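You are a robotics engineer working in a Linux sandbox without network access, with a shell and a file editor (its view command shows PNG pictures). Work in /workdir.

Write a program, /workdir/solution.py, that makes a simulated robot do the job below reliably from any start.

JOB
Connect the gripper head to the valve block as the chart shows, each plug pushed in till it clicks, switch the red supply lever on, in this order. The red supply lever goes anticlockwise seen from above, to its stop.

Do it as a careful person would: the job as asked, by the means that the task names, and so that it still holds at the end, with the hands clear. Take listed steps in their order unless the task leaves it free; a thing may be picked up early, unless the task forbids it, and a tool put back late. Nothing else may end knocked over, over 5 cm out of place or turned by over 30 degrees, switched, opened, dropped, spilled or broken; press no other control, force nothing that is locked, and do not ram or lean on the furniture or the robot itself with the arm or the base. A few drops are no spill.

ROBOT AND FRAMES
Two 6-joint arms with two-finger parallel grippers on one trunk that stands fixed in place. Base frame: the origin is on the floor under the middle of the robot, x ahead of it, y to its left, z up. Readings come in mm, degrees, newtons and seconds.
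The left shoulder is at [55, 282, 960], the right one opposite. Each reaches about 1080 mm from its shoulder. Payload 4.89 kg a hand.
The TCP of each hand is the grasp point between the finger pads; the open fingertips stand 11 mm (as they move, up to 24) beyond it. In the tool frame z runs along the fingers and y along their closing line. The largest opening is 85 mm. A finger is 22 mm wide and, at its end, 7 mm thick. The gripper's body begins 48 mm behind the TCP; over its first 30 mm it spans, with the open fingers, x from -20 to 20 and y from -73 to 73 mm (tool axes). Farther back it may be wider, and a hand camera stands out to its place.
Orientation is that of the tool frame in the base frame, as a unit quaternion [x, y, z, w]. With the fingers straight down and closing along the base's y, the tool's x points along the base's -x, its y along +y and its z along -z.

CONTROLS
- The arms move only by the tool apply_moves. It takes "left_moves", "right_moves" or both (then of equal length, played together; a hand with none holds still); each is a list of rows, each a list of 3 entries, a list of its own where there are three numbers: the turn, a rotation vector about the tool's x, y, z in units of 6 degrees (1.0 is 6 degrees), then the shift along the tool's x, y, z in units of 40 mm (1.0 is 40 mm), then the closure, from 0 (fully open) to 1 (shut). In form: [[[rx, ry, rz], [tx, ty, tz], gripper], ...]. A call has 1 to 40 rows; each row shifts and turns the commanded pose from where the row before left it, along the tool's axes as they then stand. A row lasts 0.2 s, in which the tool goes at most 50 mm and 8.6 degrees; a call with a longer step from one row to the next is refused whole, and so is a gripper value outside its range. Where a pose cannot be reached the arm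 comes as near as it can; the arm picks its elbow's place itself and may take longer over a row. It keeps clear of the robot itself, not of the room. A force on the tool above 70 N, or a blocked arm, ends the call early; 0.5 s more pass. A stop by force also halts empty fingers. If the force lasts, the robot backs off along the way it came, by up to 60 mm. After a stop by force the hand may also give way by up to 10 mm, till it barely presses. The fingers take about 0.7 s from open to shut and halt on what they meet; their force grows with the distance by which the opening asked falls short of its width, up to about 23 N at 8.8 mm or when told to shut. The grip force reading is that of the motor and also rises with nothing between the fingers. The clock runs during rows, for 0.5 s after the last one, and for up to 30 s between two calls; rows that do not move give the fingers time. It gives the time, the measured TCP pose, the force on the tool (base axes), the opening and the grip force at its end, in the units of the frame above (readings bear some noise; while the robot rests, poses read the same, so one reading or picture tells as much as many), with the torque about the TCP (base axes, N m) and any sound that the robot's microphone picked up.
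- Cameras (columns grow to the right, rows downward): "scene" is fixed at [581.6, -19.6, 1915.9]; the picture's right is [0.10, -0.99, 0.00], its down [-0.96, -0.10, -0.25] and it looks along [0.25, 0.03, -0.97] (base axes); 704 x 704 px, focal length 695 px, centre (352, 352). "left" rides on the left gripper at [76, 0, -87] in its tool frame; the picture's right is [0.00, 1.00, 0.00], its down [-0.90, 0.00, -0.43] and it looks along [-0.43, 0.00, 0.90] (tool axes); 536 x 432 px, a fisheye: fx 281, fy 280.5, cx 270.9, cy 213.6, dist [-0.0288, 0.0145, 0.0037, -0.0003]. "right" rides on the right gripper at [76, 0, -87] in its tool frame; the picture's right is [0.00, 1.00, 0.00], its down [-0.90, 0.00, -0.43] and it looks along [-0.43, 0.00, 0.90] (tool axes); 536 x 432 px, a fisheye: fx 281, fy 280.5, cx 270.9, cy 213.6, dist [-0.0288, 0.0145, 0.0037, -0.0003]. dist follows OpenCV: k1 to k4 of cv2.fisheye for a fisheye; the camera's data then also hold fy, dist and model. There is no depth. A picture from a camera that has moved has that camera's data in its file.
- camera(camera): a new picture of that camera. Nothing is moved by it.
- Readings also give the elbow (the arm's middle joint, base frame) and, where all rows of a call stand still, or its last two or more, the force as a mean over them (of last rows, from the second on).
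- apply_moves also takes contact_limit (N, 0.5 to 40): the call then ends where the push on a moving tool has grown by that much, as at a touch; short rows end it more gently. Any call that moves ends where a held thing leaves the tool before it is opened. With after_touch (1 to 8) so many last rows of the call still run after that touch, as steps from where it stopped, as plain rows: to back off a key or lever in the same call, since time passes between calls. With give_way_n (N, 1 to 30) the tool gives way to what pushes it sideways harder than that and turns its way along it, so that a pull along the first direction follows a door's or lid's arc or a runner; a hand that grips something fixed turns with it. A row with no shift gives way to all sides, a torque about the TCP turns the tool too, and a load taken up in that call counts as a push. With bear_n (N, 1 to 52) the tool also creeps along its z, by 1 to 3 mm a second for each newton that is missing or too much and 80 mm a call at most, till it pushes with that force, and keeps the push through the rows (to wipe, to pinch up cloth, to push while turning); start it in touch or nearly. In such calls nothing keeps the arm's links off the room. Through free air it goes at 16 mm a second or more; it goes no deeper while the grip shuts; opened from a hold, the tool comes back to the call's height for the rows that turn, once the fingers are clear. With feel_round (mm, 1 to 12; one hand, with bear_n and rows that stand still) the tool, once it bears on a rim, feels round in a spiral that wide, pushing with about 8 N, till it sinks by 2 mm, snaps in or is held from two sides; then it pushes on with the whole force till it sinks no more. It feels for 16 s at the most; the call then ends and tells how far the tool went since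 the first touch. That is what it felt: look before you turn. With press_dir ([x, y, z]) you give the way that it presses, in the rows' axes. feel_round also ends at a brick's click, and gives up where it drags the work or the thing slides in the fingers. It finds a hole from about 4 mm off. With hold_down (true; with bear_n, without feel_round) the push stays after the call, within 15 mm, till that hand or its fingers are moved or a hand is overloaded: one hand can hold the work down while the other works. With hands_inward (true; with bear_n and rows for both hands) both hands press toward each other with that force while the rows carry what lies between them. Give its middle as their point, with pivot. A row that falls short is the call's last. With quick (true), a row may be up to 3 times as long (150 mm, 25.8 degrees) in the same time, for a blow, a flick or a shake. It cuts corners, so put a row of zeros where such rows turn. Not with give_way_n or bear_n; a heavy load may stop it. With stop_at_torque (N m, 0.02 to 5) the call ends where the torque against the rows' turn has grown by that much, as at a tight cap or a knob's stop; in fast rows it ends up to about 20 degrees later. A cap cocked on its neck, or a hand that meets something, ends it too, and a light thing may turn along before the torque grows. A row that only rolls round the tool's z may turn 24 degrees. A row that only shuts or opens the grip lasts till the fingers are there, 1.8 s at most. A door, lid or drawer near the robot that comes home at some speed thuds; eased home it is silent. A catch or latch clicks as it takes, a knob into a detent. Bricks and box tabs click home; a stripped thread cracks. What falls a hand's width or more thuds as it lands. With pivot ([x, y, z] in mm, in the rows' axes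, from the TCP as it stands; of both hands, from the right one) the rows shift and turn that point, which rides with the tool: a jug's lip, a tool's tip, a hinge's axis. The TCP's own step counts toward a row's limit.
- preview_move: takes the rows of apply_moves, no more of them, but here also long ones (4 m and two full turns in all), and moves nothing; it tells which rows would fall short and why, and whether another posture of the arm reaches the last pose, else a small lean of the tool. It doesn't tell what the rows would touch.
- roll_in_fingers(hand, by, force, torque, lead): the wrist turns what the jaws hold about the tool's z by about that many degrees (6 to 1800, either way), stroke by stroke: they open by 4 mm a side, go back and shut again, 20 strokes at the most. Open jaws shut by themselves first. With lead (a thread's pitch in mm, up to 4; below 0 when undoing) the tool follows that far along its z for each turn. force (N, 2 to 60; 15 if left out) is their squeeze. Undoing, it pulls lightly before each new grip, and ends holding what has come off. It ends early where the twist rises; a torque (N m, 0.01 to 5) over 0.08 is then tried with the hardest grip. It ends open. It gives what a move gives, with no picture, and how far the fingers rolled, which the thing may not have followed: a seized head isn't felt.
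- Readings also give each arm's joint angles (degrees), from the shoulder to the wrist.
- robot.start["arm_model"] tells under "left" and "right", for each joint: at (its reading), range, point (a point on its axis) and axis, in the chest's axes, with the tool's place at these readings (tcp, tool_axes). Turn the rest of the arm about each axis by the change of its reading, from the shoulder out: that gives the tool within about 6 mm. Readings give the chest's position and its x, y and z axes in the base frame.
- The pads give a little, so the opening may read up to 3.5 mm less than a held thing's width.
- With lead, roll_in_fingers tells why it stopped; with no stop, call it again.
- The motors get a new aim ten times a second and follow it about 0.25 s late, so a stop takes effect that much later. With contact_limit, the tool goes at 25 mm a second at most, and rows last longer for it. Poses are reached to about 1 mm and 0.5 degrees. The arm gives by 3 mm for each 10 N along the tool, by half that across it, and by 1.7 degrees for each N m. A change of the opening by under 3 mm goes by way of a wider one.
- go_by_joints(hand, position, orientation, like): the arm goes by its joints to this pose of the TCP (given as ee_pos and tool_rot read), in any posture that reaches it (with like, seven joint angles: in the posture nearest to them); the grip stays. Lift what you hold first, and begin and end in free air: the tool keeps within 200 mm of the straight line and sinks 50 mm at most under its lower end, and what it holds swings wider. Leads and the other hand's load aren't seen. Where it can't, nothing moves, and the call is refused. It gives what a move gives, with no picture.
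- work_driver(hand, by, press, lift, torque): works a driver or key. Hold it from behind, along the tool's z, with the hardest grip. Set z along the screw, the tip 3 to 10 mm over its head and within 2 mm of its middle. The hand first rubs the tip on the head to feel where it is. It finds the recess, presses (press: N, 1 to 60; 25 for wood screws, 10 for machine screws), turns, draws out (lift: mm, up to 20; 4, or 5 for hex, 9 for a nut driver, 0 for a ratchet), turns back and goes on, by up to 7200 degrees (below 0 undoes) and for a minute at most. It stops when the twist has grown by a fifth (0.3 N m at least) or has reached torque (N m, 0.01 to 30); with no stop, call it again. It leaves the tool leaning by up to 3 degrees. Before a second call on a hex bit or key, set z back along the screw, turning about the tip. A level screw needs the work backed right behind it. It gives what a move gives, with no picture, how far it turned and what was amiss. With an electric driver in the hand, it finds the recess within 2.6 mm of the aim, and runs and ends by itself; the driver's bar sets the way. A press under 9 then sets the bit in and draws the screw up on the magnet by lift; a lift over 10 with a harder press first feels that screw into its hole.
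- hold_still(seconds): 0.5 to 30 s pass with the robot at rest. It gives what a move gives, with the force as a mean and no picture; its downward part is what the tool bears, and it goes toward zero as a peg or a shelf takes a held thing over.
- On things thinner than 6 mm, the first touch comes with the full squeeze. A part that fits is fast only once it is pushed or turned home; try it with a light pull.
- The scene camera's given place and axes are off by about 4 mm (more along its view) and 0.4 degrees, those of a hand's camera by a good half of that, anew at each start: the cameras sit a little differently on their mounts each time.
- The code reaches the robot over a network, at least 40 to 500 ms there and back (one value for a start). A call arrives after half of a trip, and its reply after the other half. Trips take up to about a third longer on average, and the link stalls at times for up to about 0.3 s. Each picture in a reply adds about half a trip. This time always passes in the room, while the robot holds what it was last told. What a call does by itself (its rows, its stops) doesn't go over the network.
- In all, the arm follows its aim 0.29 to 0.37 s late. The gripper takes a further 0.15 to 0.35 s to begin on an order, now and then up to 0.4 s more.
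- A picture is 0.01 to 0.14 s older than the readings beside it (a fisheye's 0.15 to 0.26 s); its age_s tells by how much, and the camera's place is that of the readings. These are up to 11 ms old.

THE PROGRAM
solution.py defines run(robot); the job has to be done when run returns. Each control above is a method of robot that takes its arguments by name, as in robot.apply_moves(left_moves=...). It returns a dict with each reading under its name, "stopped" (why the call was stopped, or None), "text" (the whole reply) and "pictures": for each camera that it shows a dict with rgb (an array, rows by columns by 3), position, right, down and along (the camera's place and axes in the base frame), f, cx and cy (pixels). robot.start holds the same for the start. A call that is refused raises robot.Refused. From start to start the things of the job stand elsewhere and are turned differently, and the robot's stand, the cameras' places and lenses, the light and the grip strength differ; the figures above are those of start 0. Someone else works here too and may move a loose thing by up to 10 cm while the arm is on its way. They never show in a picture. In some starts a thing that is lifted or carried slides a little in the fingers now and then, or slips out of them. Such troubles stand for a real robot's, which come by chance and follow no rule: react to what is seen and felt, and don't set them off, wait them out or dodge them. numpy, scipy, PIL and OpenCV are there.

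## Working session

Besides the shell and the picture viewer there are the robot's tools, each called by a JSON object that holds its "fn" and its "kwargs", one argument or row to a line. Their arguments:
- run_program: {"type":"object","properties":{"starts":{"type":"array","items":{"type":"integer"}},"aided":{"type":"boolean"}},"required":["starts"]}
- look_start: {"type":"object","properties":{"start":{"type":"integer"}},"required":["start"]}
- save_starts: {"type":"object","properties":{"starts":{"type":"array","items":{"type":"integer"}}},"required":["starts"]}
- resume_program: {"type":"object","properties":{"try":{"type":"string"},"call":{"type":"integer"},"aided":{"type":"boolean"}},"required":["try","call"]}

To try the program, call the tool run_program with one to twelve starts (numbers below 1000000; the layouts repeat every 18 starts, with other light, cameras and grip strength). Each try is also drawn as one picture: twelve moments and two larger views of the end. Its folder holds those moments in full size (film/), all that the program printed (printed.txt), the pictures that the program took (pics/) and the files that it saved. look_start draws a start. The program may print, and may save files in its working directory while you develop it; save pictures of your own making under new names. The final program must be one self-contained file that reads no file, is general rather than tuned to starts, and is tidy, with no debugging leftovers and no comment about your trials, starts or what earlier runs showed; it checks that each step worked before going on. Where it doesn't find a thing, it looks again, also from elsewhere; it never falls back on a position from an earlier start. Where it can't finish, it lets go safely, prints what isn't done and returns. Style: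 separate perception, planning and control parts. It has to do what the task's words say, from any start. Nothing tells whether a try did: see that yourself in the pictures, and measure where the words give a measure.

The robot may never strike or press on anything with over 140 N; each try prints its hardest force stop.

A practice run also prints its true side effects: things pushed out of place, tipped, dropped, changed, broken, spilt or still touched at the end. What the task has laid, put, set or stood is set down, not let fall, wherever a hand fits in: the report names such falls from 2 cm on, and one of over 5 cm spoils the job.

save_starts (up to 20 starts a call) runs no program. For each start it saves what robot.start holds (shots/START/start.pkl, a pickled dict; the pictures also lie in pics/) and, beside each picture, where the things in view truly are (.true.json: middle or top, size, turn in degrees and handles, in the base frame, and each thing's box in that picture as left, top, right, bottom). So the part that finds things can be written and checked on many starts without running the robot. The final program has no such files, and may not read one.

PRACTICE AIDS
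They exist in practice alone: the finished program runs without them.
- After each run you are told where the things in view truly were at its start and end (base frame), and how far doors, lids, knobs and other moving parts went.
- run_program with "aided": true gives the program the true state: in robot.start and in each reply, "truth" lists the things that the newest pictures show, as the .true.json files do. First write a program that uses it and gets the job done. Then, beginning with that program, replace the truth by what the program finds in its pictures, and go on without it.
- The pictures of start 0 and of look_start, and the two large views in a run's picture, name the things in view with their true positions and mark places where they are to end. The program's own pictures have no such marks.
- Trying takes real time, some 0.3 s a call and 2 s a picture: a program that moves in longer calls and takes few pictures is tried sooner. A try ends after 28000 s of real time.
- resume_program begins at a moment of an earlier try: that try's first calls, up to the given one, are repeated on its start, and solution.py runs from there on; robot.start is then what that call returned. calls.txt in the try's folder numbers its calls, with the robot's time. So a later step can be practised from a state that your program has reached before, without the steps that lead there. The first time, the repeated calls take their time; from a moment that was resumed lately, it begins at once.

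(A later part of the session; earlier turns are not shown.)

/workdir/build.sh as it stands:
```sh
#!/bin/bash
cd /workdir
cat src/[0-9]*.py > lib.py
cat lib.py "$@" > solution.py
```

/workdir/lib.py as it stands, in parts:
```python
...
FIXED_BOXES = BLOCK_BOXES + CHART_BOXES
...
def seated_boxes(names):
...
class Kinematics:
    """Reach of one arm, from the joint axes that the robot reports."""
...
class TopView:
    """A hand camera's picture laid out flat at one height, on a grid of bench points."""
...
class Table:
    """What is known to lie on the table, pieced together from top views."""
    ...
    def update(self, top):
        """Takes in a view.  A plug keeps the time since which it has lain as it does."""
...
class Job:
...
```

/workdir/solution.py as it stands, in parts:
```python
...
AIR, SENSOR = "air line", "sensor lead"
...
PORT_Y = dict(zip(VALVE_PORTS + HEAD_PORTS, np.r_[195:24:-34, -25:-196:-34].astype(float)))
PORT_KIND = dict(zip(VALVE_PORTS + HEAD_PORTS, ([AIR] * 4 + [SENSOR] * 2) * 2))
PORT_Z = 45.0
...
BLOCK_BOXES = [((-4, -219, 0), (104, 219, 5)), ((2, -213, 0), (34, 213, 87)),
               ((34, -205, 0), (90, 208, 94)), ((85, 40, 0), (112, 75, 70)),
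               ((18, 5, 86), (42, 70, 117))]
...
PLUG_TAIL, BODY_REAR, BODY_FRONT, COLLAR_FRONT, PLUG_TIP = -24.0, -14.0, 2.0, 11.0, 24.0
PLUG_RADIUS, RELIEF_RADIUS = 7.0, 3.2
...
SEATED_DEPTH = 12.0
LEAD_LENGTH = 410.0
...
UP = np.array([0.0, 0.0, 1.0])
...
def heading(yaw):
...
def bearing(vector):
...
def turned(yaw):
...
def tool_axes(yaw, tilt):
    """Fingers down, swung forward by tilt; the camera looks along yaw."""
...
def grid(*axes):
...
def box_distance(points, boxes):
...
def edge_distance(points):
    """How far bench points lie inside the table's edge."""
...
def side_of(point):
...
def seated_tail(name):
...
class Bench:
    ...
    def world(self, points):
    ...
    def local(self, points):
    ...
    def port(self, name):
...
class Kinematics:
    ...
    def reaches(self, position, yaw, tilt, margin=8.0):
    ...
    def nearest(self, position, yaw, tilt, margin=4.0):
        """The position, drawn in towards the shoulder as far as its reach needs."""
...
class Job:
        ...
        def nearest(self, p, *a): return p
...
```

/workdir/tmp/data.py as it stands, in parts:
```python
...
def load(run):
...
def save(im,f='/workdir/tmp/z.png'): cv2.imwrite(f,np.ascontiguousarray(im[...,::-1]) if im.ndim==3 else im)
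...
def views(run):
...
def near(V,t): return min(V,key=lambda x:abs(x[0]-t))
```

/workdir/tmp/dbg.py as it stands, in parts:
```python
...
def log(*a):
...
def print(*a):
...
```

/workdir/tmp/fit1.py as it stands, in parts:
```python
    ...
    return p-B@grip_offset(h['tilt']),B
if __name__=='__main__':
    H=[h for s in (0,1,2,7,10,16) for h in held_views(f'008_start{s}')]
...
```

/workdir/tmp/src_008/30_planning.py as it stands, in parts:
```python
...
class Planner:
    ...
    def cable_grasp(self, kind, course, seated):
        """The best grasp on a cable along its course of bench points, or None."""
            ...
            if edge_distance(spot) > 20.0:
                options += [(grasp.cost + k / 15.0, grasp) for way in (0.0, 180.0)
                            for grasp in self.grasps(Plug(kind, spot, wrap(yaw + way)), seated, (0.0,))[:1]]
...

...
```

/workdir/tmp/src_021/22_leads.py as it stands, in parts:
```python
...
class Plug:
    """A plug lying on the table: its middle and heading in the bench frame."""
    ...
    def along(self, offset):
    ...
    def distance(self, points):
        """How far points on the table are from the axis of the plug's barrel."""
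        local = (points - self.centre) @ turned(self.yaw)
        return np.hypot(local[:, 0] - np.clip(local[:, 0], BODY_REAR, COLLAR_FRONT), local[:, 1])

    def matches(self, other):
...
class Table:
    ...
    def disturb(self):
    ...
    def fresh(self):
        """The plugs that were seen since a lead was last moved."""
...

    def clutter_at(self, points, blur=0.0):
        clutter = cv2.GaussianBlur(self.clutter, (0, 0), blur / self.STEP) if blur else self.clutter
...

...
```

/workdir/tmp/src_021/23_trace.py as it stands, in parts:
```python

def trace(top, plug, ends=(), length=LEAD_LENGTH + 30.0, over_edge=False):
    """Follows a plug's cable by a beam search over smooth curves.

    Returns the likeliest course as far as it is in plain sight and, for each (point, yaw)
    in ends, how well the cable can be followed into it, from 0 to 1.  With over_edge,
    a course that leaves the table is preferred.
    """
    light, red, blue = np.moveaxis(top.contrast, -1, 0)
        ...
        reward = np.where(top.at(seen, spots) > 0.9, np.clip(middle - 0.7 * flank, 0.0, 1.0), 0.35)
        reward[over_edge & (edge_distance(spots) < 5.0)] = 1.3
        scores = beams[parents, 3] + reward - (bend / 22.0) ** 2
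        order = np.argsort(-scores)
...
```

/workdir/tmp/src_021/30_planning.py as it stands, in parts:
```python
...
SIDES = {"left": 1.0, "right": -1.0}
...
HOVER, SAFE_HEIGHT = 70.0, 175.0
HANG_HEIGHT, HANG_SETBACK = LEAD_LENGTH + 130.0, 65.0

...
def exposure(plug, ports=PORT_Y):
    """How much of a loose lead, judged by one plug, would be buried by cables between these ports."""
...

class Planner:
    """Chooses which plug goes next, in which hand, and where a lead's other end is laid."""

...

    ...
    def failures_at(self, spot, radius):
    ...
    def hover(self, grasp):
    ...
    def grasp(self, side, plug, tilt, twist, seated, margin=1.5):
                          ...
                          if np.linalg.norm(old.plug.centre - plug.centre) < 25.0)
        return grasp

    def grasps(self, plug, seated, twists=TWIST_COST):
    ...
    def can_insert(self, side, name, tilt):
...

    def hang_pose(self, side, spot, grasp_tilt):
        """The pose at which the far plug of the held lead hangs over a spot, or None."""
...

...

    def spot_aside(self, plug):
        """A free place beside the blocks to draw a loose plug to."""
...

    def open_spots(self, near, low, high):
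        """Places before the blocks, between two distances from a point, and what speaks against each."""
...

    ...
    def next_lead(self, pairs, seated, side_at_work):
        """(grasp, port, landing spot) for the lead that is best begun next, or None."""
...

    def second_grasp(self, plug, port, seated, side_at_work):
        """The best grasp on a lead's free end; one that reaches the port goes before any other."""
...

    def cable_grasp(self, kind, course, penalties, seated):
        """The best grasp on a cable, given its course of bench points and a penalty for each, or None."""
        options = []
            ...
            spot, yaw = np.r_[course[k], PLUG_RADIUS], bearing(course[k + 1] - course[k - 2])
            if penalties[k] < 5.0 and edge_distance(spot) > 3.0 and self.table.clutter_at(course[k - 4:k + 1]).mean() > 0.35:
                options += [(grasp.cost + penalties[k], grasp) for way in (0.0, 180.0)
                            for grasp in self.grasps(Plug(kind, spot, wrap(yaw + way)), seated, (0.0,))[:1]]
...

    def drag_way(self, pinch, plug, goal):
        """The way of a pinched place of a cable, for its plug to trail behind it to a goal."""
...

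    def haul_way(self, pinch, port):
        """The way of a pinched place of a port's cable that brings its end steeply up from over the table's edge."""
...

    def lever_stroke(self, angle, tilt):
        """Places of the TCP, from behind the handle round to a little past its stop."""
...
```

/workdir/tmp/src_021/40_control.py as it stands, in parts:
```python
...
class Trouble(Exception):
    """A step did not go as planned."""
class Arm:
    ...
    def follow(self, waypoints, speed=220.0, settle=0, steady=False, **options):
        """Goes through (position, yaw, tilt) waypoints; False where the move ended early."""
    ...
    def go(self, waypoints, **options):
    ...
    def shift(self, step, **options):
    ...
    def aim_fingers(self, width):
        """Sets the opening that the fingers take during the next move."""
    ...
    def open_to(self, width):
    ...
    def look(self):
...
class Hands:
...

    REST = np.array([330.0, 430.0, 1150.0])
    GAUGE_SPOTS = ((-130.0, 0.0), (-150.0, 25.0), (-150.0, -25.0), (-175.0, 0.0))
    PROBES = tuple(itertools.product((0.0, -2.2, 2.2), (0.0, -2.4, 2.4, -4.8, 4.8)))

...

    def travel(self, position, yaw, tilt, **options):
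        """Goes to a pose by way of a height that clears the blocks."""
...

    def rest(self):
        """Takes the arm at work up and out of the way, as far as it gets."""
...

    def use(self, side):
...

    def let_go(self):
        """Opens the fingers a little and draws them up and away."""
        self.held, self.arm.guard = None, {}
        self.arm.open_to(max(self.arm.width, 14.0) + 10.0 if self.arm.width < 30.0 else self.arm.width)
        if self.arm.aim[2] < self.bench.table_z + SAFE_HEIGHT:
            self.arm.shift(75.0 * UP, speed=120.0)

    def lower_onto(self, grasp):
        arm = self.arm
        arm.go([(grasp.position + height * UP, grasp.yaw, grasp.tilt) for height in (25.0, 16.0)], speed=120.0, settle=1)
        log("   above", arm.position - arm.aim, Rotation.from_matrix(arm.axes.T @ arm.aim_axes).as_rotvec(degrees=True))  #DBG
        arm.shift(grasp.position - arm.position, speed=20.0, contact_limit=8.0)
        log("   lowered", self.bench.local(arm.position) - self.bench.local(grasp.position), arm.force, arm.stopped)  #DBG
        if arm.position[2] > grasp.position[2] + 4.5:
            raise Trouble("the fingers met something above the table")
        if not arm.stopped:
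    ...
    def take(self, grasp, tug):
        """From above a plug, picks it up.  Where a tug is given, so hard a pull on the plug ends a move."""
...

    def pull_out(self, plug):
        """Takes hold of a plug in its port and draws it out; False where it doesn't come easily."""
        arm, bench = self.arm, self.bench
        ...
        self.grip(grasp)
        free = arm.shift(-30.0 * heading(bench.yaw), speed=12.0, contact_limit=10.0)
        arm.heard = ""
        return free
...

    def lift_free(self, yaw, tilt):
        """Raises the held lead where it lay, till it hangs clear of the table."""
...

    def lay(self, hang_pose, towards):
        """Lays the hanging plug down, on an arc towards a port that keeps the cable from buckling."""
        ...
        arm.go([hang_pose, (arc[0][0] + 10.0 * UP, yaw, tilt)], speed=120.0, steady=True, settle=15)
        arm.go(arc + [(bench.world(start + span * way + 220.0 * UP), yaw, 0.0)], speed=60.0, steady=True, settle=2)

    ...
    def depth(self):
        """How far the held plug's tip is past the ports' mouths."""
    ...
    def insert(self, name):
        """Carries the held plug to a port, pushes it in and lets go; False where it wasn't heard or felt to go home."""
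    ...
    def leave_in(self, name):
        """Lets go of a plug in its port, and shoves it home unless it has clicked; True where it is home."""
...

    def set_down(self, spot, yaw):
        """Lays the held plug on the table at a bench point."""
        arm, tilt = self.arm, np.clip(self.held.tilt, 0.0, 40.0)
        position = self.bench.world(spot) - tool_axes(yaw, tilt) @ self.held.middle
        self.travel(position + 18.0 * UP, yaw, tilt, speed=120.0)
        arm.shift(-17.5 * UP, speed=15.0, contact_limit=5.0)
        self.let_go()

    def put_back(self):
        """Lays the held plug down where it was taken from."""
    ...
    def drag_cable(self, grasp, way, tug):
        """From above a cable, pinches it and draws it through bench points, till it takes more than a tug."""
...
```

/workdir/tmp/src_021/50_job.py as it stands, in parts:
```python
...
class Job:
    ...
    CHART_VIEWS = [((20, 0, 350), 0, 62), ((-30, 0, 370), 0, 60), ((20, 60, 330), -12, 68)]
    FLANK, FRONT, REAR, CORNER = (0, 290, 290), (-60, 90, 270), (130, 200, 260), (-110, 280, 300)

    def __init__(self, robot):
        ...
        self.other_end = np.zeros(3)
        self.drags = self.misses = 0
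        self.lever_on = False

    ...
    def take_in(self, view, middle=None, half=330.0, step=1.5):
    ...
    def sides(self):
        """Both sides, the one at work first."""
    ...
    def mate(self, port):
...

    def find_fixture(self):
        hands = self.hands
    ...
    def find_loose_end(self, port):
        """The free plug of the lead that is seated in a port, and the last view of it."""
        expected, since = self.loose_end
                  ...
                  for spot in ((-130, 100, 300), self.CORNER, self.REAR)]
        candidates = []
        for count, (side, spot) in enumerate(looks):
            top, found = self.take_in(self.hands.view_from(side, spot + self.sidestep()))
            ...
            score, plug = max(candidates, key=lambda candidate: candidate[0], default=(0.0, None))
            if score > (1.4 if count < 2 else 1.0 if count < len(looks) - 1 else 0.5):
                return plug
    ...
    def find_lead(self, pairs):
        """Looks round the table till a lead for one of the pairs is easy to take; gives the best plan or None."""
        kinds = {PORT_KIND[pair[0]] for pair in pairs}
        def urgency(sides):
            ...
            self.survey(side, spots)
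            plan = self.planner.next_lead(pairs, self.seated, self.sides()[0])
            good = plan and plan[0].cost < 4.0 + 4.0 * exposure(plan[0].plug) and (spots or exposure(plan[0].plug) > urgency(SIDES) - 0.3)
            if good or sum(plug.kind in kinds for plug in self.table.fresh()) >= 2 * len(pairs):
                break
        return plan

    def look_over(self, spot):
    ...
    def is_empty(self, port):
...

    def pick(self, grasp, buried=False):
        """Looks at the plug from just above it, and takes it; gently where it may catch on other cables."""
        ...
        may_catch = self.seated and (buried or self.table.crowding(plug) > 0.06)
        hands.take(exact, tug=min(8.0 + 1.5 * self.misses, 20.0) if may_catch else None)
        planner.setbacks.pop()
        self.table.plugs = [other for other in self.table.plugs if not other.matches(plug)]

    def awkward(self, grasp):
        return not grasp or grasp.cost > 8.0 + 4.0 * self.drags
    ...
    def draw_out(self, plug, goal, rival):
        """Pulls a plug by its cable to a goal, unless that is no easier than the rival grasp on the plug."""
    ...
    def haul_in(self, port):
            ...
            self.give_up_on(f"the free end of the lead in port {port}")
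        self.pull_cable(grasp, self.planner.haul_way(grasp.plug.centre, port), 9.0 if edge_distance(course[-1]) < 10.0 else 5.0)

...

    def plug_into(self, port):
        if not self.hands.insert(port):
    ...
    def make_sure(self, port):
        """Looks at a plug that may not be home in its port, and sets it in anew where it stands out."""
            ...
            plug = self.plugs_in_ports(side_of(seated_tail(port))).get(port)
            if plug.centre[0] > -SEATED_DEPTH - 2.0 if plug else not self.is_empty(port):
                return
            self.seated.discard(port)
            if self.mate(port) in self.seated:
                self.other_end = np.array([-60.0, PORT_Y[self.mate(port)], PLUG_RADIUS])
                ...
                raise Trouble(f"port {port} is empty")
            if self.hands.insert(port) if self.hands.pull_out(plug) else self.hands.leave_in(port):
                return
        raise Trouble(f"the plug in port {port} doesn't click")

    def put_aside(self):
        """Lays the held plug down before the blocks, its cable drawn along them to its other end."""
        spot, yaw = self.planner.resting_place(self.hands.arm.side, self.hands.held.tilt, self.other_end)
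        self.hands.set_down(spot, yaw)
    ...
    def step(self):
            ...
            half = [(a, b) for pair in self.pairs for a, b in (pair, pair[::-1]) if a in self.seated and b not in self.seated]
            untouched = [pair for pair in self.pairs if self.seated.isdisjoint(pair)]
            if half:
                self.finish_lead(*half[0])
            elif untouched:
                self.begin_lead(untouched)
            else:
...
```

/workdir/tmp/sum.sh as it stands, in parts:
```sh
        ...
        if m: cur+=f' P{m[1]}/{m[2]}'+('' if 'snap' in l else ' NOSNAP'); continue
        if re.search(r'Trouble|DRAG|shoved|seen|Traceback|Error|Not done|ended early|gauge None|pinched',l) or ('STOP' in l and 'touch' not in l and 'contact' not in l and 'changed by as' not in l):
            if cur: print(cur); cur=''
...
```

```bash
cd /workdir; grep -n "\.distance(" src/*; cat > tmp/ed1.py <<'E'
import re
def sub(f, a, b):
    s=open(f).read(); assert s.count(a)==1, (f, a[:60], s.count(a)); open(f,'w').write(s.replace(a,b))
def cut(f, start, end, new):
    s=open(f).read(); i=s.index(start); j=s.index(end,i); open(f,'w').write(s[:i]+new+s[j:])
L,T,P,C,J=('src/22_leads.py','src/23_trace.py','src/30_planning.py','src/40_control.py','src/50_job.py')
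if __name__=='__main__':
    sub(L,'''from the axis of the plug's barrel."""''','''from the plug's axis."""''')
    sub(L,'np.clip(local[:, 0], BODY_REAR, COLLAR_FRONT)','np.clip(local[:, 0], BODY_REAR, PLUG_TIP - 3.0)')
    sub(L,'''    def clutter_at(self''','''    def take_off(self, plug):
        """Forgets a plug that has been picked up, and its lead's place beside the blocks where it lay apart from others."""
        patches = ndimage.label(ndimage.binary_dilation(self.clutter > 0.4, iterations=3))[0]
        self.plugs = [other for other in self.plugs if not other.matches(plug)]
        own, *others = (patches[tuple(np.round((p.centre[:2] - self.corner) / self.STEP).astype(int))] for p in (plug, *self.plugs))
        if own and others.count(own) < 2:
            self.clutter[(patches == own) & (np.abs(self.points[..., 1]) > 225.0)] = 0.0

    def clutter_at(self''')
    sub(T,', over_edge=False):','):')
    sub(T,'''from 0 to 1.  With over_edge,
    a course that leaves the table is preferred.
''','''from 0 to 1.
''')
    sub(T,'''        reward[over_edge & (edge_distance(spots) < 5.0)] = 1.3
''','')
    sub(P,'HANG_HEIGHT, HANG_SETBACK = LEAD_LENGTH + 130.0, 65.0','HANG_HEIGHT, HANG_SETBACK, LANDING_DRIFT = LEAD_LENGTH + 130.0, 65.0, 33.0')
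    sub(P,'''class Planner:''','''def overhang(spots, seated):
    """What speaks against a plug lying at each spot, for the cables that come down from the ports near it."""
    cables = [((-120.0, PORT_Y[name], 0.0), (0.0, PORT_Y[name], PORT_Z)) for name in seated]
    return np.maximum(105.0 - box_distance(spots, cables), 0.0) / 25.0 if cables else 0.0


@dataclass
class Landing:
    """The port that a held lead goes into first, the spot for its far plug, and the hand's pose for hanging it there."""
    port: str
    spot: np.ndarray
    pose: tuple
    cost: float


class Planner:''')
    cut(P,'    def hang_pose(','    def spot_aside(','''    def hang_pose(self, grasp, spot, port, swing):
        """The pose at which the far plug of the held lead hangs, to be laid at a spot on the way to a port; or None."""
        touch_down = np.array([spot[0], spot[1] + np.copysign(LANDING_DRIFT, spot[1] - PORT_Y[port]), 0.0])
        position, yaw = self.bench.world(touch_down + HANG_SETBACK * heading(swing) + HANG_HEIGHT * UP), self.bench.yaw + swing
        return next(((position, yaw, tilt) for tilt in (15.0, 25.0, 35.0, 45.0)
                     if tilt > grasp.tilt and self.kinematics[grasp.side].reaches(position, yaw, tilt)), None)

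    def occupancy(self, spots):
        """What speaks against laying a plug at each spot, for the things that lie there."""
        plugs = sum(np.exp(-np.sum((spots - plug.centre) ** 2, axis=1) / 70.0 ** 2) for plug in self.table.plugs
                    if self.table.clutter_at(plug.centre[None])[0] > 0.0)
        return 20.0 * self.table.clutter_at(spots, 22.0) + 3.0 * plugs

''')
    cut(P,'    def open_spots(','    def second_grasp(','''    def open_spots(self, near, low, high, seated):
        """Places before the blocks, between two distances from a point, and what speaks against each."""
        spots = grid(np.arange(-165.0, -64.0, 10.0), np.arange(-360.0, 361.0, 15.0), [PLUG_RADIUS]).reshape(-1, 3)
        span = np.linalg.norm(spots[:, :2] - near[:2], axis=1)
        cost = (self.occupancy(spots) + overhang(spots, seated) + np.maximum(110.0 - edge_distance(spots), 0.0) / 20.0
                + np.maximum(100.0 - box_distance(spots, BLOCK_BOXES), 0.0) / 12.0 + np.maximum(low - span, 0.0) / 20.0)
        order = [k for k in np.argsort(cost) if span[k] <= high]
        return spots[order], cost[order]

    def openings(self, grasp, pairs):
        """The (first, second) ports that a lead in this grasp can be begun with."""
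        return [(first, second) for pair in pairs for first, second in (pair, pair[::-1])
                if PORT_KIND[first] == grasp.plug.kind and self.can_insert(grasp.side, first, grasp.tilt)]

    def landing(self, grasp, pairs, seated, swing, tried):
        """The best landing for the held lead, away from the spots tried; or None.  Long spans go before short ones."""
        best = None
        for first, second in self.openings(grasp, pairs):
            tail = np.array([-40.0, PORT_Y[first], PLUG_RADIUS])
            spots, costs = self.open_spots(tail, 195.0, 300.0, seated)
            costs += (sum(2.0 * exposure(plug, (first, second)) for plug in self.table.plugs) - abs(PORT_Y[first] - PORT_Y[second]) / 100.0
                      + sum(1.5 * np.exp(-np.sum((spots - old) ** 2, axis=1) / 50.0 ** 2) for old in tried))
            poses = ((k, self.hang_pose(grasp, spots[k], first, swing)) for k in np.argsort(costs) if not best or costs[k] < best.cost)
            for k, pose in itertools.islice(((k, pose) for k, pose in poses if pose), 0, 24, 2):
                laid = Plug(PORT_KIND[first], spots[k], bearing(spots[k] - tail))
                onward = [g.cost for g in self.grasps(laid, seated, (0.0, -12.0, 12.0)) if self.can_insert(g.side, second, g.tilt)]
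                landing = Landing(first, spots[k], pose, costs[k] + min(onward, default=8.0))
                best = landing if not best or landing.cost < best.cost else best
        return best

    def resting_place(self, side, tilt, other_end, seated):
        """(spot, yaw of the hand) for putting a plug down without its cable going over the table's edge."""
        spots, costs = self.open_spots(other_end, 200.0, 265.0, seated)
        for k in np.argsort(costs + np.abs(spots[:, 1]) / 120.0 + np.abs(spots[:, 0] + 100.0) / 20.0):
            yaw = self.bench.yaw + np.copysign(75.0, spots[k, 1] - other_end[1])
            if self.kinematics[side].reaches(self.bench.world(spots[k] + 90.0 * UP), yaw, tilt):
                return spots[k], yaw
        return np.array([-100.0, 0.6 * other_end[1], PLUG_RADIUS]), self.bench.yaw

    def first_grasp(self, pairs, seated, side_at_work):
        """The best grasp on a loose lead for one of the pairs, or None.  Leads that cables would bury go first."""
        grasps = [grasp for plug in self.table.fresh() for grasp in self.grasps(plug, seated)]
        grasps.sort(key=lambda grasp: grasp.cost + (grasp.side != side_at_work) + (grasp.plug.kind == AIR) - 7.0 * exposure(grasp.plug))
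        return next((grasp for grasp in grasps if self.openings(grasp, pairs)), None)

''')
    cut(P,'    def haul_way(','    def lever_stroke(','')
    # control
    sub(C,'''    GAUGE_SPOTS =''','''    CLEAR_HEIGHT = 260.0
    GAUGE_SPOTS =''')
    cut(C,'    def let_go(','    def lower_onto(','''    def let_go(self):
        """Opens the fingers a little and draws them up, gently, in case a cable has caught on them."""
        arm, top = self.arm, self.bench.table_z + self.CLEAR_HEIGHT
        self.held, arm.guard = None, {}
        arm.open_to(max(arm.width, 14.0) + 10.0 if arm.width < 30.0 else arm.width)
        bottom = arm.aim[2]
        for tug, opening, twist in ((5.0, 0.0, 0.0), (8.0, 50.0, 30.0), (12.0, 20.0, -60.0), (18.0, 50.0, 30.0), (28.0, 20.0, 0.0)):
            if arm.aim[2] > top or arm.shift((top - arm.aim[2]) * UP, speed=25.0, contact_limit=tug) or not arm.stopped:
                return
            log("   snagged at", self.bench.local(arm.position), arm.force)  #DBG
            if arm.aim[2] > bottom + 90.0:
                arm.aim_fingers(opening)
                arm.follow([(arm.aim - 40.0 * UP, arm.yaw + twist, arm.tilt)], speed=40.0)

''')
    sub(C,'def pull_out(self, plug):','def pull_out(self, plug, tug):')
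    sub(C,'''draws it out; False where it doesn't come easily."""''','''draws it out; False where that takes more than a tug."""''')
    sub(C,'''speed=12.0, contact_limit=10.0)
''','''speed=12.0, contact_limit=tug)
        log("   pulled", free, self.depth(), arm.force @ turned(bench.yaw), arm.heard)  #DBG
''')
    cut(C,'    def lift_free(','    def lay(','''    def lift_free(self, over, hang_pose, **options):
        """Raises the held lead over a bench point, till it hangs clear of the table."""
        arm, bench = self.arm, self.bench
        yaw, tilt = hang_pose[1:]
        high = arm.kinematics.nearest(bench.world([min(over[0], 120.0), np.clip(over[1], -330.0, 330.0), HANG_HEIGHT]), yaw, 35.0, 10.0)
        lean = next(t for t in (tilt, tilt + 10.0, 35.0) if t >= 35.0 or arm.kinematics.reaches(high, yaw, t))
        low = np.r_[arm.aim[:2], max(arm.aim[2], bench.table_z + SAFE_HEIGHT)]
        arm.go([(low, arm.yaw, arm.tilt), (high, yaw, lean)], speed=140.0, steady=True, **options)
        arm.guard = {}

''')
    sub(C,'220.0 * UP), yaw, 0.0)]','220.0 * UP), bench.yaw, 0.0)]')
    cut(C,'    def set_down(','    def put_back(','''    def set_down(self, spot, yaw):
        """Lays the held plug on the table at a bench point, or short of it where its cable holds it back."""
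        arm, tilt = self.arm, np.clip(self.held.tilt, 0.0, 40.0)
        position = self.bench.world(spot) - tool_axes(yaw, tilt) @ self.held.middle
        arm.follow(self.way_to(position + 18.0 * UP, yaw, tilt), speed=25.0, contact_limit=10.0)
        arm.shift((position[2] + 0.5 - arm.aim[2]) * UP, speed=15.0, contact_limit=5.0)
        self.let_go()

''')
    cut(C,'    def travel(','    def rest(','''    def way_to(self, position, yaw, tilt):
        """Waypoints to a pose, by way of a height that clears the blocks."""
        arm, safe = self.arm, self.bench.table_z + SAFE_HEIGHT
        way = [(position, yaw, tilt)]
        if position[2] < safe:
            way.insert(0, (np.r_[position[:2], safe], yaw, tilt))
        if arm.aim[2] < safe:
            way.insert(0, (np.r_[arm.aim[:2], safe], arm.yaw, arm.tilt))
        return way

    def travel(self, position, yaw, tilt):
        self.arm.go(self.way_to(position, yaw, tilt), settle=1)

''')
    # job
    sub(J,'''    FLANK, FRONT''','''    LAYS = ((3.0, 0.0), (3.5, 25.0), (4.0, -25.0), (5.0, 0.0), (6.0, 45.0), (7.0, -45.0))
    FLANK, FRONT''')
    sub(J,'self.drags = self.misses = 0\n        self.lever_on','self.drags = self.misses = self.retakes = 0\n        self.lever_on')
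    sub(J,'''"""The free plug of the lead that is seated in a port, and the last view of it."""''','''"""The free plug of the lead that is seated in a port, or None where it can't be told from other plugs."""''')
    sub(J,'''        candidates = []
        for count, (side, spot) in enumerate(looks):''','''        candidates, alone = [], all(PORT_KIND[pair[0]] != kind for pair in self.untouched())
        for side, spot in looks:''')
    sub(J,'''if score > (1.4 if count < 2 else 1.0 if count < len(looks) - 1 else 0.5):''','''if score > (0.5 if alone else 1.4):''')
    sub(J,'''    def find_fixture(''','''    def untouched(self):
        return [pair for pair in self.pairs if self.seated.isdisjoint(pair)]

    def find_fixture(''')
    sub(J,'gives the best plan or None','gives the best grasp or None')
    sub(J,'''            plan = self.planner.next_lead(pairs, self.seated, self.sides()[0])
            good = plan and plan[0].cost < 4.0 + 4.0 * exposure(plan[0].plug) and (spots or exposure(plan[0].plug) > urgency(SIDES) - 0.3)
''','''            grasp = self.planner.first_grasp(pairs, self.seated, self.sides()[0])
            good = grasp and grasp.cost < 4.0 + 4.0 * exposure(grasp.plug) and (spots or exposure(grasp.plug) > urgency(SIDES) - 0.3)
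''')
    sub(J,'''                break
        return plan''','''                break
        return grasp''')
    sub(J,'''        self.table.plugs = [other for other in self.table.plugs if not other.matches(plug)]
''','''        self.table.take_off(plug)
''')
    cut(J,'    def awkward(','    def plug_into(','''    def draw_out(self, plug, rival):
        """Pulls a loose plug aside by its cable, unless that is no easier than the rival grasp on the plug."""
        hands, planner = self.hands, self.planner
        outside = np.copysign(310.0, plug.centre[1])
        for spot in (plug.along(-70.0), (60.0, outside), (-100.0, outside)):
            course = trace(self.look_over(spot), plug, length=250.0)[0]
            grasp = planner.cable_grasp(plug.kind, course, self.seated)
            if grasp or rival:
                break
        if not grasp or (rival and rival.cost < grasp.cost + 2.0):
            return False
        way = planner.drag_way(grasp.plug.centre, plug, planner.spot_aside(plug))
        log("DRAG", grasp.side, grasp.plug.centre, "yaw %.0f tilt %.0f cost %.1f to" % (grasp.plug.yaw, grasp.tilt, grasp.cost), way[-1])  #DBG
        self.drags += 1
        planner.setbacks.append(grasp)
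        hands.use(grasp.side)
        hands.arm.aim_fingers(20.0)
        hands.travel(planner.hover(grasp), grasp.yaw, grasp.tilt)
        self.table.disturb()
        hands.drag_cable(grasp, way, tug=7.0)
        return True

    def lay_out(self, over, **lift):
        """Lifts the held lead over a point and lays its far plug down, over again till that lies easy to take.

        Gives the port that the held plug is to go into.
        """
        hands, planner, since = self.hands, self.planner, self.table.clock
        grasp, tried = hands.held.source, []
        for limit, swing in self.LAYS:
            landing = planner.landing(grasp, self.untouched(), self.seated, swing, tried)
            if not landing:
                continue
            hands.lift_free(over, landing.pose, **lift)
            self.other_end, second = landing.spot, self.mate(landing.port)
            hands.lay(landing.pose, landing.port)
            found = self.take_in(hands.arm.look())[1]
            plug = min((plug for plug in found if plug.kind == grasp.plug.kind and plug.since > since),
                       key=lambda plug: np.linalg.norm(plug.centre - landing.spot), default=None)
            onward = plug and planner.second_grasp(plug, second, self.seated, grasp.side)
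            log("   laid", landing.spot, plug and (plug.centre - landing.spot, round(plug.yaw)), onward and round(onward.cost, 1), "for", landing.port)  #DBG
            if onward and onward.cost + planner.risk(onward, landing.port, second, self.seated) < limit + 0.5 * self.misses:
                self.other_end, self.loose_end = plug.centre, (plug.centre, since)
                return landing.port
            tried.append(landing.spot)
            over, lift = landing.spot, {"contact_limit": self.tug()} if self.seated else {}
            if plug:
                self.table.take_off(plug)
        raise Trouble("the lead's far plug doesn't come to lie where it can be taken")

    def begin_lead(self, pairs):
        """Takes a loose lead and seats one of its plugs."""
        grasp = self.find_lead(pairs)
        if not grasp or grasp.cost > 8.0 + 4.0 * self.drags:
            wanted = [plug for plug in self.table.fresh() if any(plug.kind == PORT_KIND[pair[0]] for pair in pairs)]
            wanted.sort(key=lambda plug: plug.centre[0] + 60.0 * self.planner.failures_at(plug.along(-50.0), 60.0))
            if any(self.draw_out(plug, grasp) for plug in ([grasp.plug] if grasp else wanted)):
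                return
            if not grasp:
                self.planner.setbacks.clear()
                raise Trouble("the loose leads can't be reached" if wanted else "no loose lead is in sight")
        log("LEAD", "x", grasp.side, grasp.plug.centre, "yaw %.0f tilt %.0f twist %.0f cost %.1f" % (grasp.plug.yaw, grasp.tilt, grasp.twist, grasp.cost), "plugs", len(self.table.fresh()))  #DBG
        self.other_end = grasp.plug.along(-150.0)
        self.pick(grasp, buried=exposure(grasp.plug) > 0.2)
        self.plug_into(self.lay_out(grasp.plug.centre))

    def begin_anew(self, port):
        """Unplugs a half connected lead, to lay its free end down in a better place."""
        hands = self.hands
        log("RETAKE", port)  #DBG
        self.retakes += 1
        self.make_sure(port)
        hands.use(side_of(seated_tail(port)))
        if not hands.pull_out(Plug(PORT_KIND[port], seated_tail(port) - [PLUG_TAIL, 0.0, 0.0], 0.0), tug=22.0):
            hands.leave_in(port)
            raise Trouble(f"the plug in port {port} doesn't come out")
        self.seated.discard(port)
        self.table.disturb()
        self.other_end = self.loose_end[0]
        self.plug_into(self.lay_out((-150.0, (PORT_Y[port] + self.other_end[1]) / 2.0), contact_limit=self.tug()))

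    def finish_lead(self, first, second):
        """Seats the free plug of the lead that hangs from the first port."""
        plug = self.find_loose_end(first)
        grasp = plug and self.planner.second_grasp(plug, second, self.seated, self.hands.arm.side)
        if plug:
            self.loose_end = (plug.centre, self.loose_end[1])
        if not grasp or grasp.cost > 5.0 + 2.0 * self.retakes:
            return self.begin_anew(first)
        log("END ", second, grasp.side, grasp.plug.centre, "yaw %.0f tilt %.0f twist %.0f cost %.1f" % (grasp.plug.yaw, grasp.tilt, grasp.twist, grasp.cost))  #DBG
        self.other_end = np.array([-60.0, PORT_Y[first], PLUG_RADIUS])
        self.pick(grasp)
        self.loose_end = (np.array([-70.0, PORT_Y[second], PLUG_RADIUS]), self.table.clock)
        if not self.planner.can_insert(grasp.side, second, grasp.tilt):
            return self.put_aside()
        self.plug_into(second)
        self.retakes = 0

''')
    sub(J,'tug=min(8.0 + 1.5 * self.misses, 20.0) if may_catch else None','self.tug() if may_catch else None')
    sub(J,'''    def pick(self''','''    def tug(self):
        """The hardest pull on a lead that may be caught on others; a little more after each trouble."""
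        return min(8.0 + 1.5 * self.misses, 20.0)

    def pick(self''')
    cut(J,'''            if plug.centre[0] > -SEATED_DEPTH - 2.0 if plug''','''            self.seated.discard(port)
            if self.mate''','''            if plug and plug.centre[0] > -SEATED_DEPTH - 2.0 or not plug and not self.is_empty(port):
                return
''')
    sub(J,'''            if self.hands.insert(port) if self.hands.pull_out(plug) else self.hands.leave_in(port):
                return
''','''            seat = self.hands.insert if self.hands.pull_out(plug, tug=10.0) else self.hands.leave_in
            if seat(port):
                return
''')
    sub(J,'self.hands.held.tilt, self.other_end)','self.hands.held.tilt, self.other_end, self.seated)')
    sub(J,'''            untouched = [pair for pair in self.pairs if self.seated.isdisjoint(pair)]
''','')
    sub(J,'''            elif untouched:
                self.begin_lead(untouched)''','''            elif self.untouched():
                self.begin_lead(self.untouched())''')
    sub(P,'''    def cable_grasp(self, kind, course, penalties, seated):
        """The best grasp on a cable, given its course of bench points and a penalty for each, or None."""''','''    def risk(self, onward, first, second, seated):
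        """What speaks against leaving a lead's free end where it lies while its other plug goes into the first port."""
        spot = onward.plug.centre
        return (0.5 * overhang(spot, seated) + max(65.0 - edge_distance(spot), 0.0) / 6.0
                + max(160.0 - np.linalg.norm((spot - seated_tail(first))[:2]), 0.0) / 12.0
                + 10.0 * (not self.can_insert(onward.side, second, onward.tilt)))

    def cable_grasp(self, kind, course, seated):
        """The best grasp on a cable, near the start of its course of bench points, or None."""''')
    sub(P,'if penalties[k] < 5.0 and edge_distance','if edge_distance')
    sub(P,'grasp.cost + penalties[k]','grasp.cost + k / 15.0')
E
python tmp/ed1.py && ./build.sh tmp/dbg.py && python -c "import ast;ast.parse(open('solution.py').read())"; cat tmp/sabotage.py; cat tmp/data.py
```

```text
src/30_planning.py:88:        if any(other.distance(soles).min() < 3.0 for other in self.table.fresh() if not other.matches(plug)):

_lo = Job.lay_out
def lo(self, grasp, first, spot):
    pose = self.planner.hang_pose(grasp.side, np.array([-330.0, PORT_Y[first] * 1.5, 7]), grasp.tilt)
    if not pose: return _lo(self, grasp, first, spot)
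    self.hands.lift_free(*pose[1:])
    self.other_end, self.loose_end = spot, (spot, self.table.clock)
    self.hands.lay(pose, first)
    log("   * SABOTAGE over the edge")
Job.lay_out = lo
_step = Job.step
def st(self):
    if len(self.seated) >= 6 or CLOCK[0] > 1000: self.lever_on = True
    else: _step(self)
Job.step = st
import sys; sys.path.insert(0,'/workdir')
from lib import *
import lib; lib.log=print
import pickle,json,time,glob
np.set_printoptions(precision=2,suppress=True,linewidth=200)
def mk(d):
    v=View.__new__(View); v.__dict__.update(d); return v
def load(run):
    D=pickle.load(open(run+'/data.pkl','rb'))
    for k in D:
        if k=='views': D[k]=[(s,mk(v)) for s,v in D[k]]
        elif k=='start': D[k]=[mk(v) for v in D[k]]
        elif k=='coarse': D[k]=Bench(**D[k])
        else: D[k]=mk(D[k])
    return D
def png(f):
    p=json.load(open(f[:-4]+'.json')); p['rgb']=cv2.imread(f)[...,::-1].copy(); return View(p)
def tile(ims,cols):
    h=max(i.shape[0] for i in ims); w=max(i.shape[1] for i in ims)
    ims=[cv2.copyMakeBorder(i,0,h-i.shape[0],0,w-i.shape[1],0) for i in ims]
    while len(ims)%cols: ims.append(np.zeros_like(ims[0]))
    return np.vstack([np.hstack(ims[i:i+cols]) for i in range(0,len(ims),cols)])
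def save(im,f='/workdir/tmp/z.png'): cv2.imwrite(f,np.ascontiguousarray(im[...,::-1]) if im.ndim==3 else im)
RUNS={i:f'/workdir/runs/006_start{i}' for i in [1,2,7,10,13,16]}
def views(run):
    D=pickle.load(open(f'/workdir/runs/{run}/views.pkl','rb'))
    return (Bench(**D['bench']) if D['bench'] else None),[(t,s,w,mk(v)) for t,s,w,v in D['views']]
def near(V,t): return min(V,key=lambda x:abs(x[0]-t))
```

```bash
cd /workdir; cat > tmp/ed2.py <<'E'
from ed1 import *
cut(C,'        bottom = arm.aim[2]\n','    def lower_onto(','''        for tug, opening, twist in self.TUGS:
            if arm.aim[2] > top - 1.0 or arm.shift((top - arm.aim[2]) * UP, speed=25.0, contact_limit=tug) or not arm.stopped:
                return
            log("   snagged at", self.bench.local(arm.position), arm.force)  #DBG
            room = arm.aim[2] - self.bench.table_z - SAFE_HEIGHT
            if room > 0.0:
                arm.aim_fingers(opening)
                arm.follow([(arm.aim - min(room, 40.0) * UP, arm.yaw + twist, arm.tilt)], speed=40.0)

''')
sub(C,'''    GAUGE_SPOTS =''','''    TUGS = ((5.0, 0.0, 0.0), (8.0, 50.0, 30.0), (12.0, 20.0, -60.0), (18.0, 50.0, 30.0), (28.0, 20.0, 0.0))
    GAUGE_SPOTS =''')
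sub(J,'def begin_anew(self, port):','def begin_anew(self, port, free_end):')
sub(J,'''        self.table.disturb()
        self.other_end = self.loose_end[0]''','''        self.table.disturb()
        if free_end:
            self.table.take_off(free_end)
        self.other_end = self.loose_end[0]''')
sub(J,'self.begin_anew(first)','self.begin_anew(first, plug)')
sub(J,'''            seat = self.hands.insert if self.hands.pull_out(plug, tug=10.0) else self.hands.leave_in
            if seat(port):
                return
        raise Trouble(f"the plug in port {port} doesn't click")
''','''            set_in = self.hands.insert if self.hands.pull_out(plug, tug=10.0) else self.hands.leave_in
            if set_in(port):
                break
        else:
            raise Trouble(f"the plug in port {port} doesn't click")
        self.seated.add(port)
''')
sub(J,'''or not plug and not self.is_empty(port):
                return''','''or not plug and not self.is_empty(port):
                break''')
sub(J,'''                    self.make_sure(port)
                    self.seated.add(port)
''','''                    self.make_sure(port)
''')
E
cd tmp; sed -i "s#'src/#'/workdir/src/#g" ed1.py; python ed2.py; cd ..; cat > tmp/sabotage.py <<'E'

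_lo = Job.lay_out
SAB = {'n': 0, 'force': False}
def lo(self, over, **lift):
    if lift: return _lo(self, over, **lift)
    SAB['n'] += 1
    if SAB['n'] % 2 == 0:
        SAB['force'] = True
        return _lo(self, over)
    grasp = self.hands.held.source
    landing = self.planner.landing(grasp, self.untouched(), self.seated, 0.0, [])
    first = landing.port
    pose = self.planner.hang_pose(grasp, np.array([-330.0, PORT_Y[first] * 1.5, 7]), first, 0.0)
    if not pose: return _lo(self, over)
    self.hands.lift_free(over, pose)
    self.other_end, self.loose_end = landing.spot, (landing.spot, self.table.clock)
    self.hands.lay(pose, first)
    log("   * SABOTAGE over the edge")
    return first
Job.lay_out = lo
_fl = Job.finish_lead
def fl(self, first, second):
    if SAB['force']:
        SAB['force'] = False
        log("   * SABOTAGE forced")
        return self.begin_anew(first, self.find_loose_end(first))
    return _fl(self, first, second)
Job.finish_lead = fl
E
./build.sh tmp/dbg.py tmp/sabotage.py
python3 - <<'E'
s=open('/workdir/tmp/sum.sh').read()
s=s.replace("Trouble|DRAG|","Trouble|DRAG|RETAKE|SABOT|snagged|pulled|")
s=s.replace("""        if m: cur+=' lay'+re.sub(r'[() ]|, 0\\. ?\\]|\\.\\d?(?=[, ])|\\[','',m[3].replace(') ','/')); continue""",
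"""        if m: cur+=f' lay{m[3][-1]}@{float(m[1]):.0f},{float(m[2]):.0f}:'+re.sub(r'[() ]|, 0\\. ?\\]|\\.\\d?(?=[, ])|\\[','',m[3].split(' for')[0].replace(') ','/')); continue""")
open('/workdir/tmp/sum.sh','w').write(s)
E
grep -n "lay" tmp/sum.sh | cut -c1-150
cat > tmp/t_land.py <<'E'
from data import *
import lib
lib.log=lambda *a:None
b,V=views('022_start43')
st=pickle.load(open(glob.glob('/workdir/shots/*/start.pkl')[0],'rb'))
T=Table(); pl=Planner(b,T,{s:Kinematics(st,s) for s in SIDES})
seated=set('12356ABDEF')
for t,s,w,v in V:
    if 600<t<742:
        T.update(TopView(v,b,b.local(v.position)+[60,0,0],330,1.5,w,FIXED_BOXES+seated_boxes(seated)))
t0=time.time(); g=pl.first_grasp([('4','C')],seated,'right'); print(g.plug.centre,g.cost,g.tilt,time.time()-t0)
a=T.clutter.copy()
T.take_off(g.plug); tried=[]
for sw in (0,25,-25,0,45,-45):
    t0=time.time(); L=pl.landing(g,[('4','C')],seated,sw,tried); print(L and (L.port,L.spot,L.cost,L.pose[2]),time.time()-t0); tried.append(L.spot)
save((np.hstack([a[::-1,::-1],T.clutter[::-1,::-1]])*255).astype(np.uint8))
E
cd tmp; python t_land.py
```

```text
17:        if m: cur+=f' lay{m[3][-1]}@{float(m[1]):.0f},{float(m[2]):.0f}:'+re.sub(r'[() ]|, 0\. ?\]|\.\d?(?=[, ])|\[','',m[3].split(' for')[0].repla
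[ -19.73 -285.39    7.  ] 5.138669550472246 10.0 0.13741159439086914
('C', array([-105., -330.,    7.]), np.float64(-1.2509899281151817), 15.0) 0.493060827255249
('C', array([ -65., -300.,    7.]), np.float64(0.27452765533182566), 25.0) 0.5059669017791748
('C', array([ -65., -345.,    7.]), np.float64(0.6185545905129928), 25.0) 0.4967312812805176
('C', array([-125., -300.,    7.]), np.float64(1.0952725122042866), 15.0) 0.5193600654602051
('C', array([-135., -360.,    7.]), np.float64(1.5049205300368613), 15.0) 0.30733513832092285
('C', array([ -65., -345.,    7.]), np.float64(2.4697557827374963), 25.0) 0.6179509162902832
```

{"fn": "run_program", "kwargs": {
  "starts": [43,36,53]
}}

```text
start 43: the program ran to its end; ended at 1945 s after 638 calls; force stops 0; side effects: none; picture: runs/024_start43/film.png
truly, at the start (base frame, mm): blue air line middle [741.0, 369.0, 733.0]; air coupling middle [894.0, 388.0, 737.0], turned -88.0 degrees; air coupling middle [825.0, 353.0, 737.0], turned -88.0 degrees; blue air line middle [895.0, 396.0, 733.0]; air coupling middle [1040.0, 344.0, 737.0], turned -115.0 degrees; air coupling middle [963.0, 345.0, 737.0], turned -113.0 degrees; blue air line middle [717.0, 272.0, 733.0]; air coupling middle [866.0, 310.0, 737.0], turned -80.0 degrees; air coupling middle [803.0, 268.0, 737.0], turned -80.0 degrees; blue air line middle [948.0, -189.0, 735.0]; air coupling middle [1017.0, -125.0, 737.0], turned -119.0 degrees; air coupling middle [1063.0, -186.0, 737.0], turned -119.0 degrees; grey sensor lead middle [858.0, -330.0, 733.0]; sensor plug middle [940.0, -308.0, 737.0], turned -85.0 degrees; sensor plug middle [1012.0, -333.0, 737.0], turned -88.0 degrees; grey sensor lead middle [847.0, -375.0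, 733.0]
truly, at the end (base frame, mm): blue air line middle [775.0, 99.0, 752.0]; air coupling middle [852.0, -39.0, 775.0], turned -91.0 degrees; air coupling middle [852.0, 215.0, 774.0], turned 88.0 degrees; blue air line middle [764.0, 38.0, 750.0]; air coupling middle [852.0, -73.0, 775.0], turned -91.0 degrees; air coupling middle [852.0, 113.0, 775.0], turned -90.0 degrees; blue air line middle [764.0, 30.0, 748.0]; air coupling middle [852.0, 181.0, 775.0], turned -90.0 degrees; air coupling middle [852.0, -107.0, 775.0], turned -90.0 degrees; blue air line middle [759.0, 74.0, 759.0]; air coupling middle [852.0, -5.0, 775.0], turned 89.0 degrees; air coupling middle [852.0, 147.0, 774.0], turned -90.0 degrees; grey sensor lead middle [759.0, -64.0, 755.0]; sensor plug middle [848.0, -141.0, 774.0], turned -91.0 degrees; sensor plug middle [850.0, 45.0, 775.0], turned -90.0 degrees; grey sensor lead middle [778.0, -36.0, 759.0]
1945.1 2  1945 Done: all leads are connected and the supply is on.

start 36: the program ran to its end; ended at 1776 s after 709 calls; force stops 0; side effects: none; picture: runs/024_start36/film.png
truly, at the start (base frame, mm): blue air line middle [668.0, 420.0, 728.0]; air coupling middle [812.0, 366.0, 737.0], turned -117.0 degrees; air coupling middle [735.0, 370.0, 737.0], turned -117.0 degrees; blue air line middle [843.0, 243.0, 733.0]; air coupling middle [996.0, 253.0, 737.0], turned -91.0 degrees; air coupling middle [926.0, 223.0, 737.0], turned -91.0 degrees; blue air line middle [680.0, 275.0, 734.0]; air coupling middle [817.0, 206.0, 737.0], turned -122.0 degrees; air coupling middle [741.0, 216.0, 737.0], turned -121.0 degrees; blue air line middle [869.0, -387.0, 733.0]; air coupling middle [934.0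, -333.0, 737.0], turned -62.0 degrees; air coupling middle [1011.0, -328.0, 737.0], turned -62.0 degrees; grey sensor lead middle [912.0, -274.0, 733.0]; sensor plug middle [988.0, -221.0, 737.0], turned -115.0 degrees; sensor plug middle [1038.0, -279.0, 737.0], turned -115.0 degrees; grey sensor lead middle [686.0, -464.0, 733.0]
truly, at the end (base frame, mm): blue air line middle [705.0, 44.0, 754.0]; air coupling middle [801.0, -89.0, 774.0], turned 91.0 degrees; air coupling middle [801.0, 165.0, 775.0], turned -90.0 degrees; blue air line middle [711.0, -50.0, 756.0]; air coupling middle [802.0, 63.0, 775.0], turned -89.0 degrees; air coupling middle [802.0, -123.0, 775.0], turned 89.0 degrees; blue air line middle [767.0, 6.0, 762.0]; air coupling middle [802.0, 96.0, 775.0], turned -88.0 degrees; air coupling middle [802.0, -55.0, 775.0], turned 89.0 degrees; blue air line middle [717.0, -16.0, 750.0]; air coupling middle [802.0, -157.0, 775.0], turned 90.0 degrees; air coupling middle [802.0, 131.0, 775.0], turned -90.0 degrees; grey sensor lead middle [714.0, -115.0, 763.0]; sensor plug middle [802.0, -191.0, 775.0], turned -89.0 degrees; sensor plug middle [802.0, -5.0, 775.0], turned -90.0 degrees; grey sensor lead middle [731.0, -94.0, 764.0]
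1776.0 2  1776 Done: all leads are connected and the supply is on.

start 53: the program ran to its end; ended at 2149 s after 789 calls; force stops 0; side effects: none; picture: runs/024_start53/film.png
truly, at the start (base frame, mm): blue air line middle [938.0, 134.0, 733.0]; air coupling middle [1087.0, 154.0, 737.0], turned -79.0 degrees; air coupling middle [1024.0, 110.0, 737.0], turned -79.0 degrees; blue air line middle [711.0, 192.0, 733.0]; air coupling middle [862.0, 222.0, 737.0], turned -83.0 degrees; air coupling middle [796.0, 183.0, 737.0], turned -83.0 degrees; blue air line middle [736.0, 8.0, 733.0]; air coupling middle [857.0, 103.0, 737.0], turned -57.0 degrees; air coupling middle [816.0, 39.0, 737.0], turned -57.0 degrees; blue air line middle [700.0, -367.0, 733.0]; air coupling middle [761.0, -308.0, 737.0], turned -59.0 degrees; air coupling middle [837.0, -299.0, 737.0], turned -59.0 degrees; grey sensor lead middle [925.0, -354.0, 735.0]; sensor plug middle [1005.0, -303.0, 737.0], turned -119.0 degrees; sensor plug middle [1051.0, -364.0, 737.0], turned -119.0 degrees; grey sensor lead middle [770.0, -523.0, 733.0]
truly, at the end (base frame, mm): blue air line middle [755.0, -61.0, 762.0]; air coupling middle [852.0, -189.0, 775.0], turned -89.0 degrees; air coupling middle [852.0, 65.0, 775.0], turned -82.0 degrees; blue air line middle [759.0, -103.0, 759.0]; air coupling middle [852.0, -3.0, 775.0], turned -90.0 degrees; air coupling middle [852.0, -155.0, 774.0], turned 88.0 degrees; blue air line middle [763.0, -107.0, 756.0]; air coupling middle [852.0, -257.0, 774.0], turned -91.0 degrees; air coupling middle [852.0, 31.0, 775.0], turned -88.0 degrees; blue air line middle [745.0, -122.0, 745.0]; air coupling middle [852.0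, -37.0, 775.0], turned -90.0 degrees; air coupling middle [851.0, -223.0, 775.0], turned -90.0 degrees; grey sensor lead middle [768.0, -205.0, 758.0]; sensor plug middle [852.0, -291.0, 774.0], turned -90.0 degrees; sensor plug middle [851.0, -105.0, 775.0], turned -89.0 degrees; grey sensor lead middle [776.0, -208.0, 755.0]
2149.0 2  2149 Done: all leads are connected and the supply is on.
```

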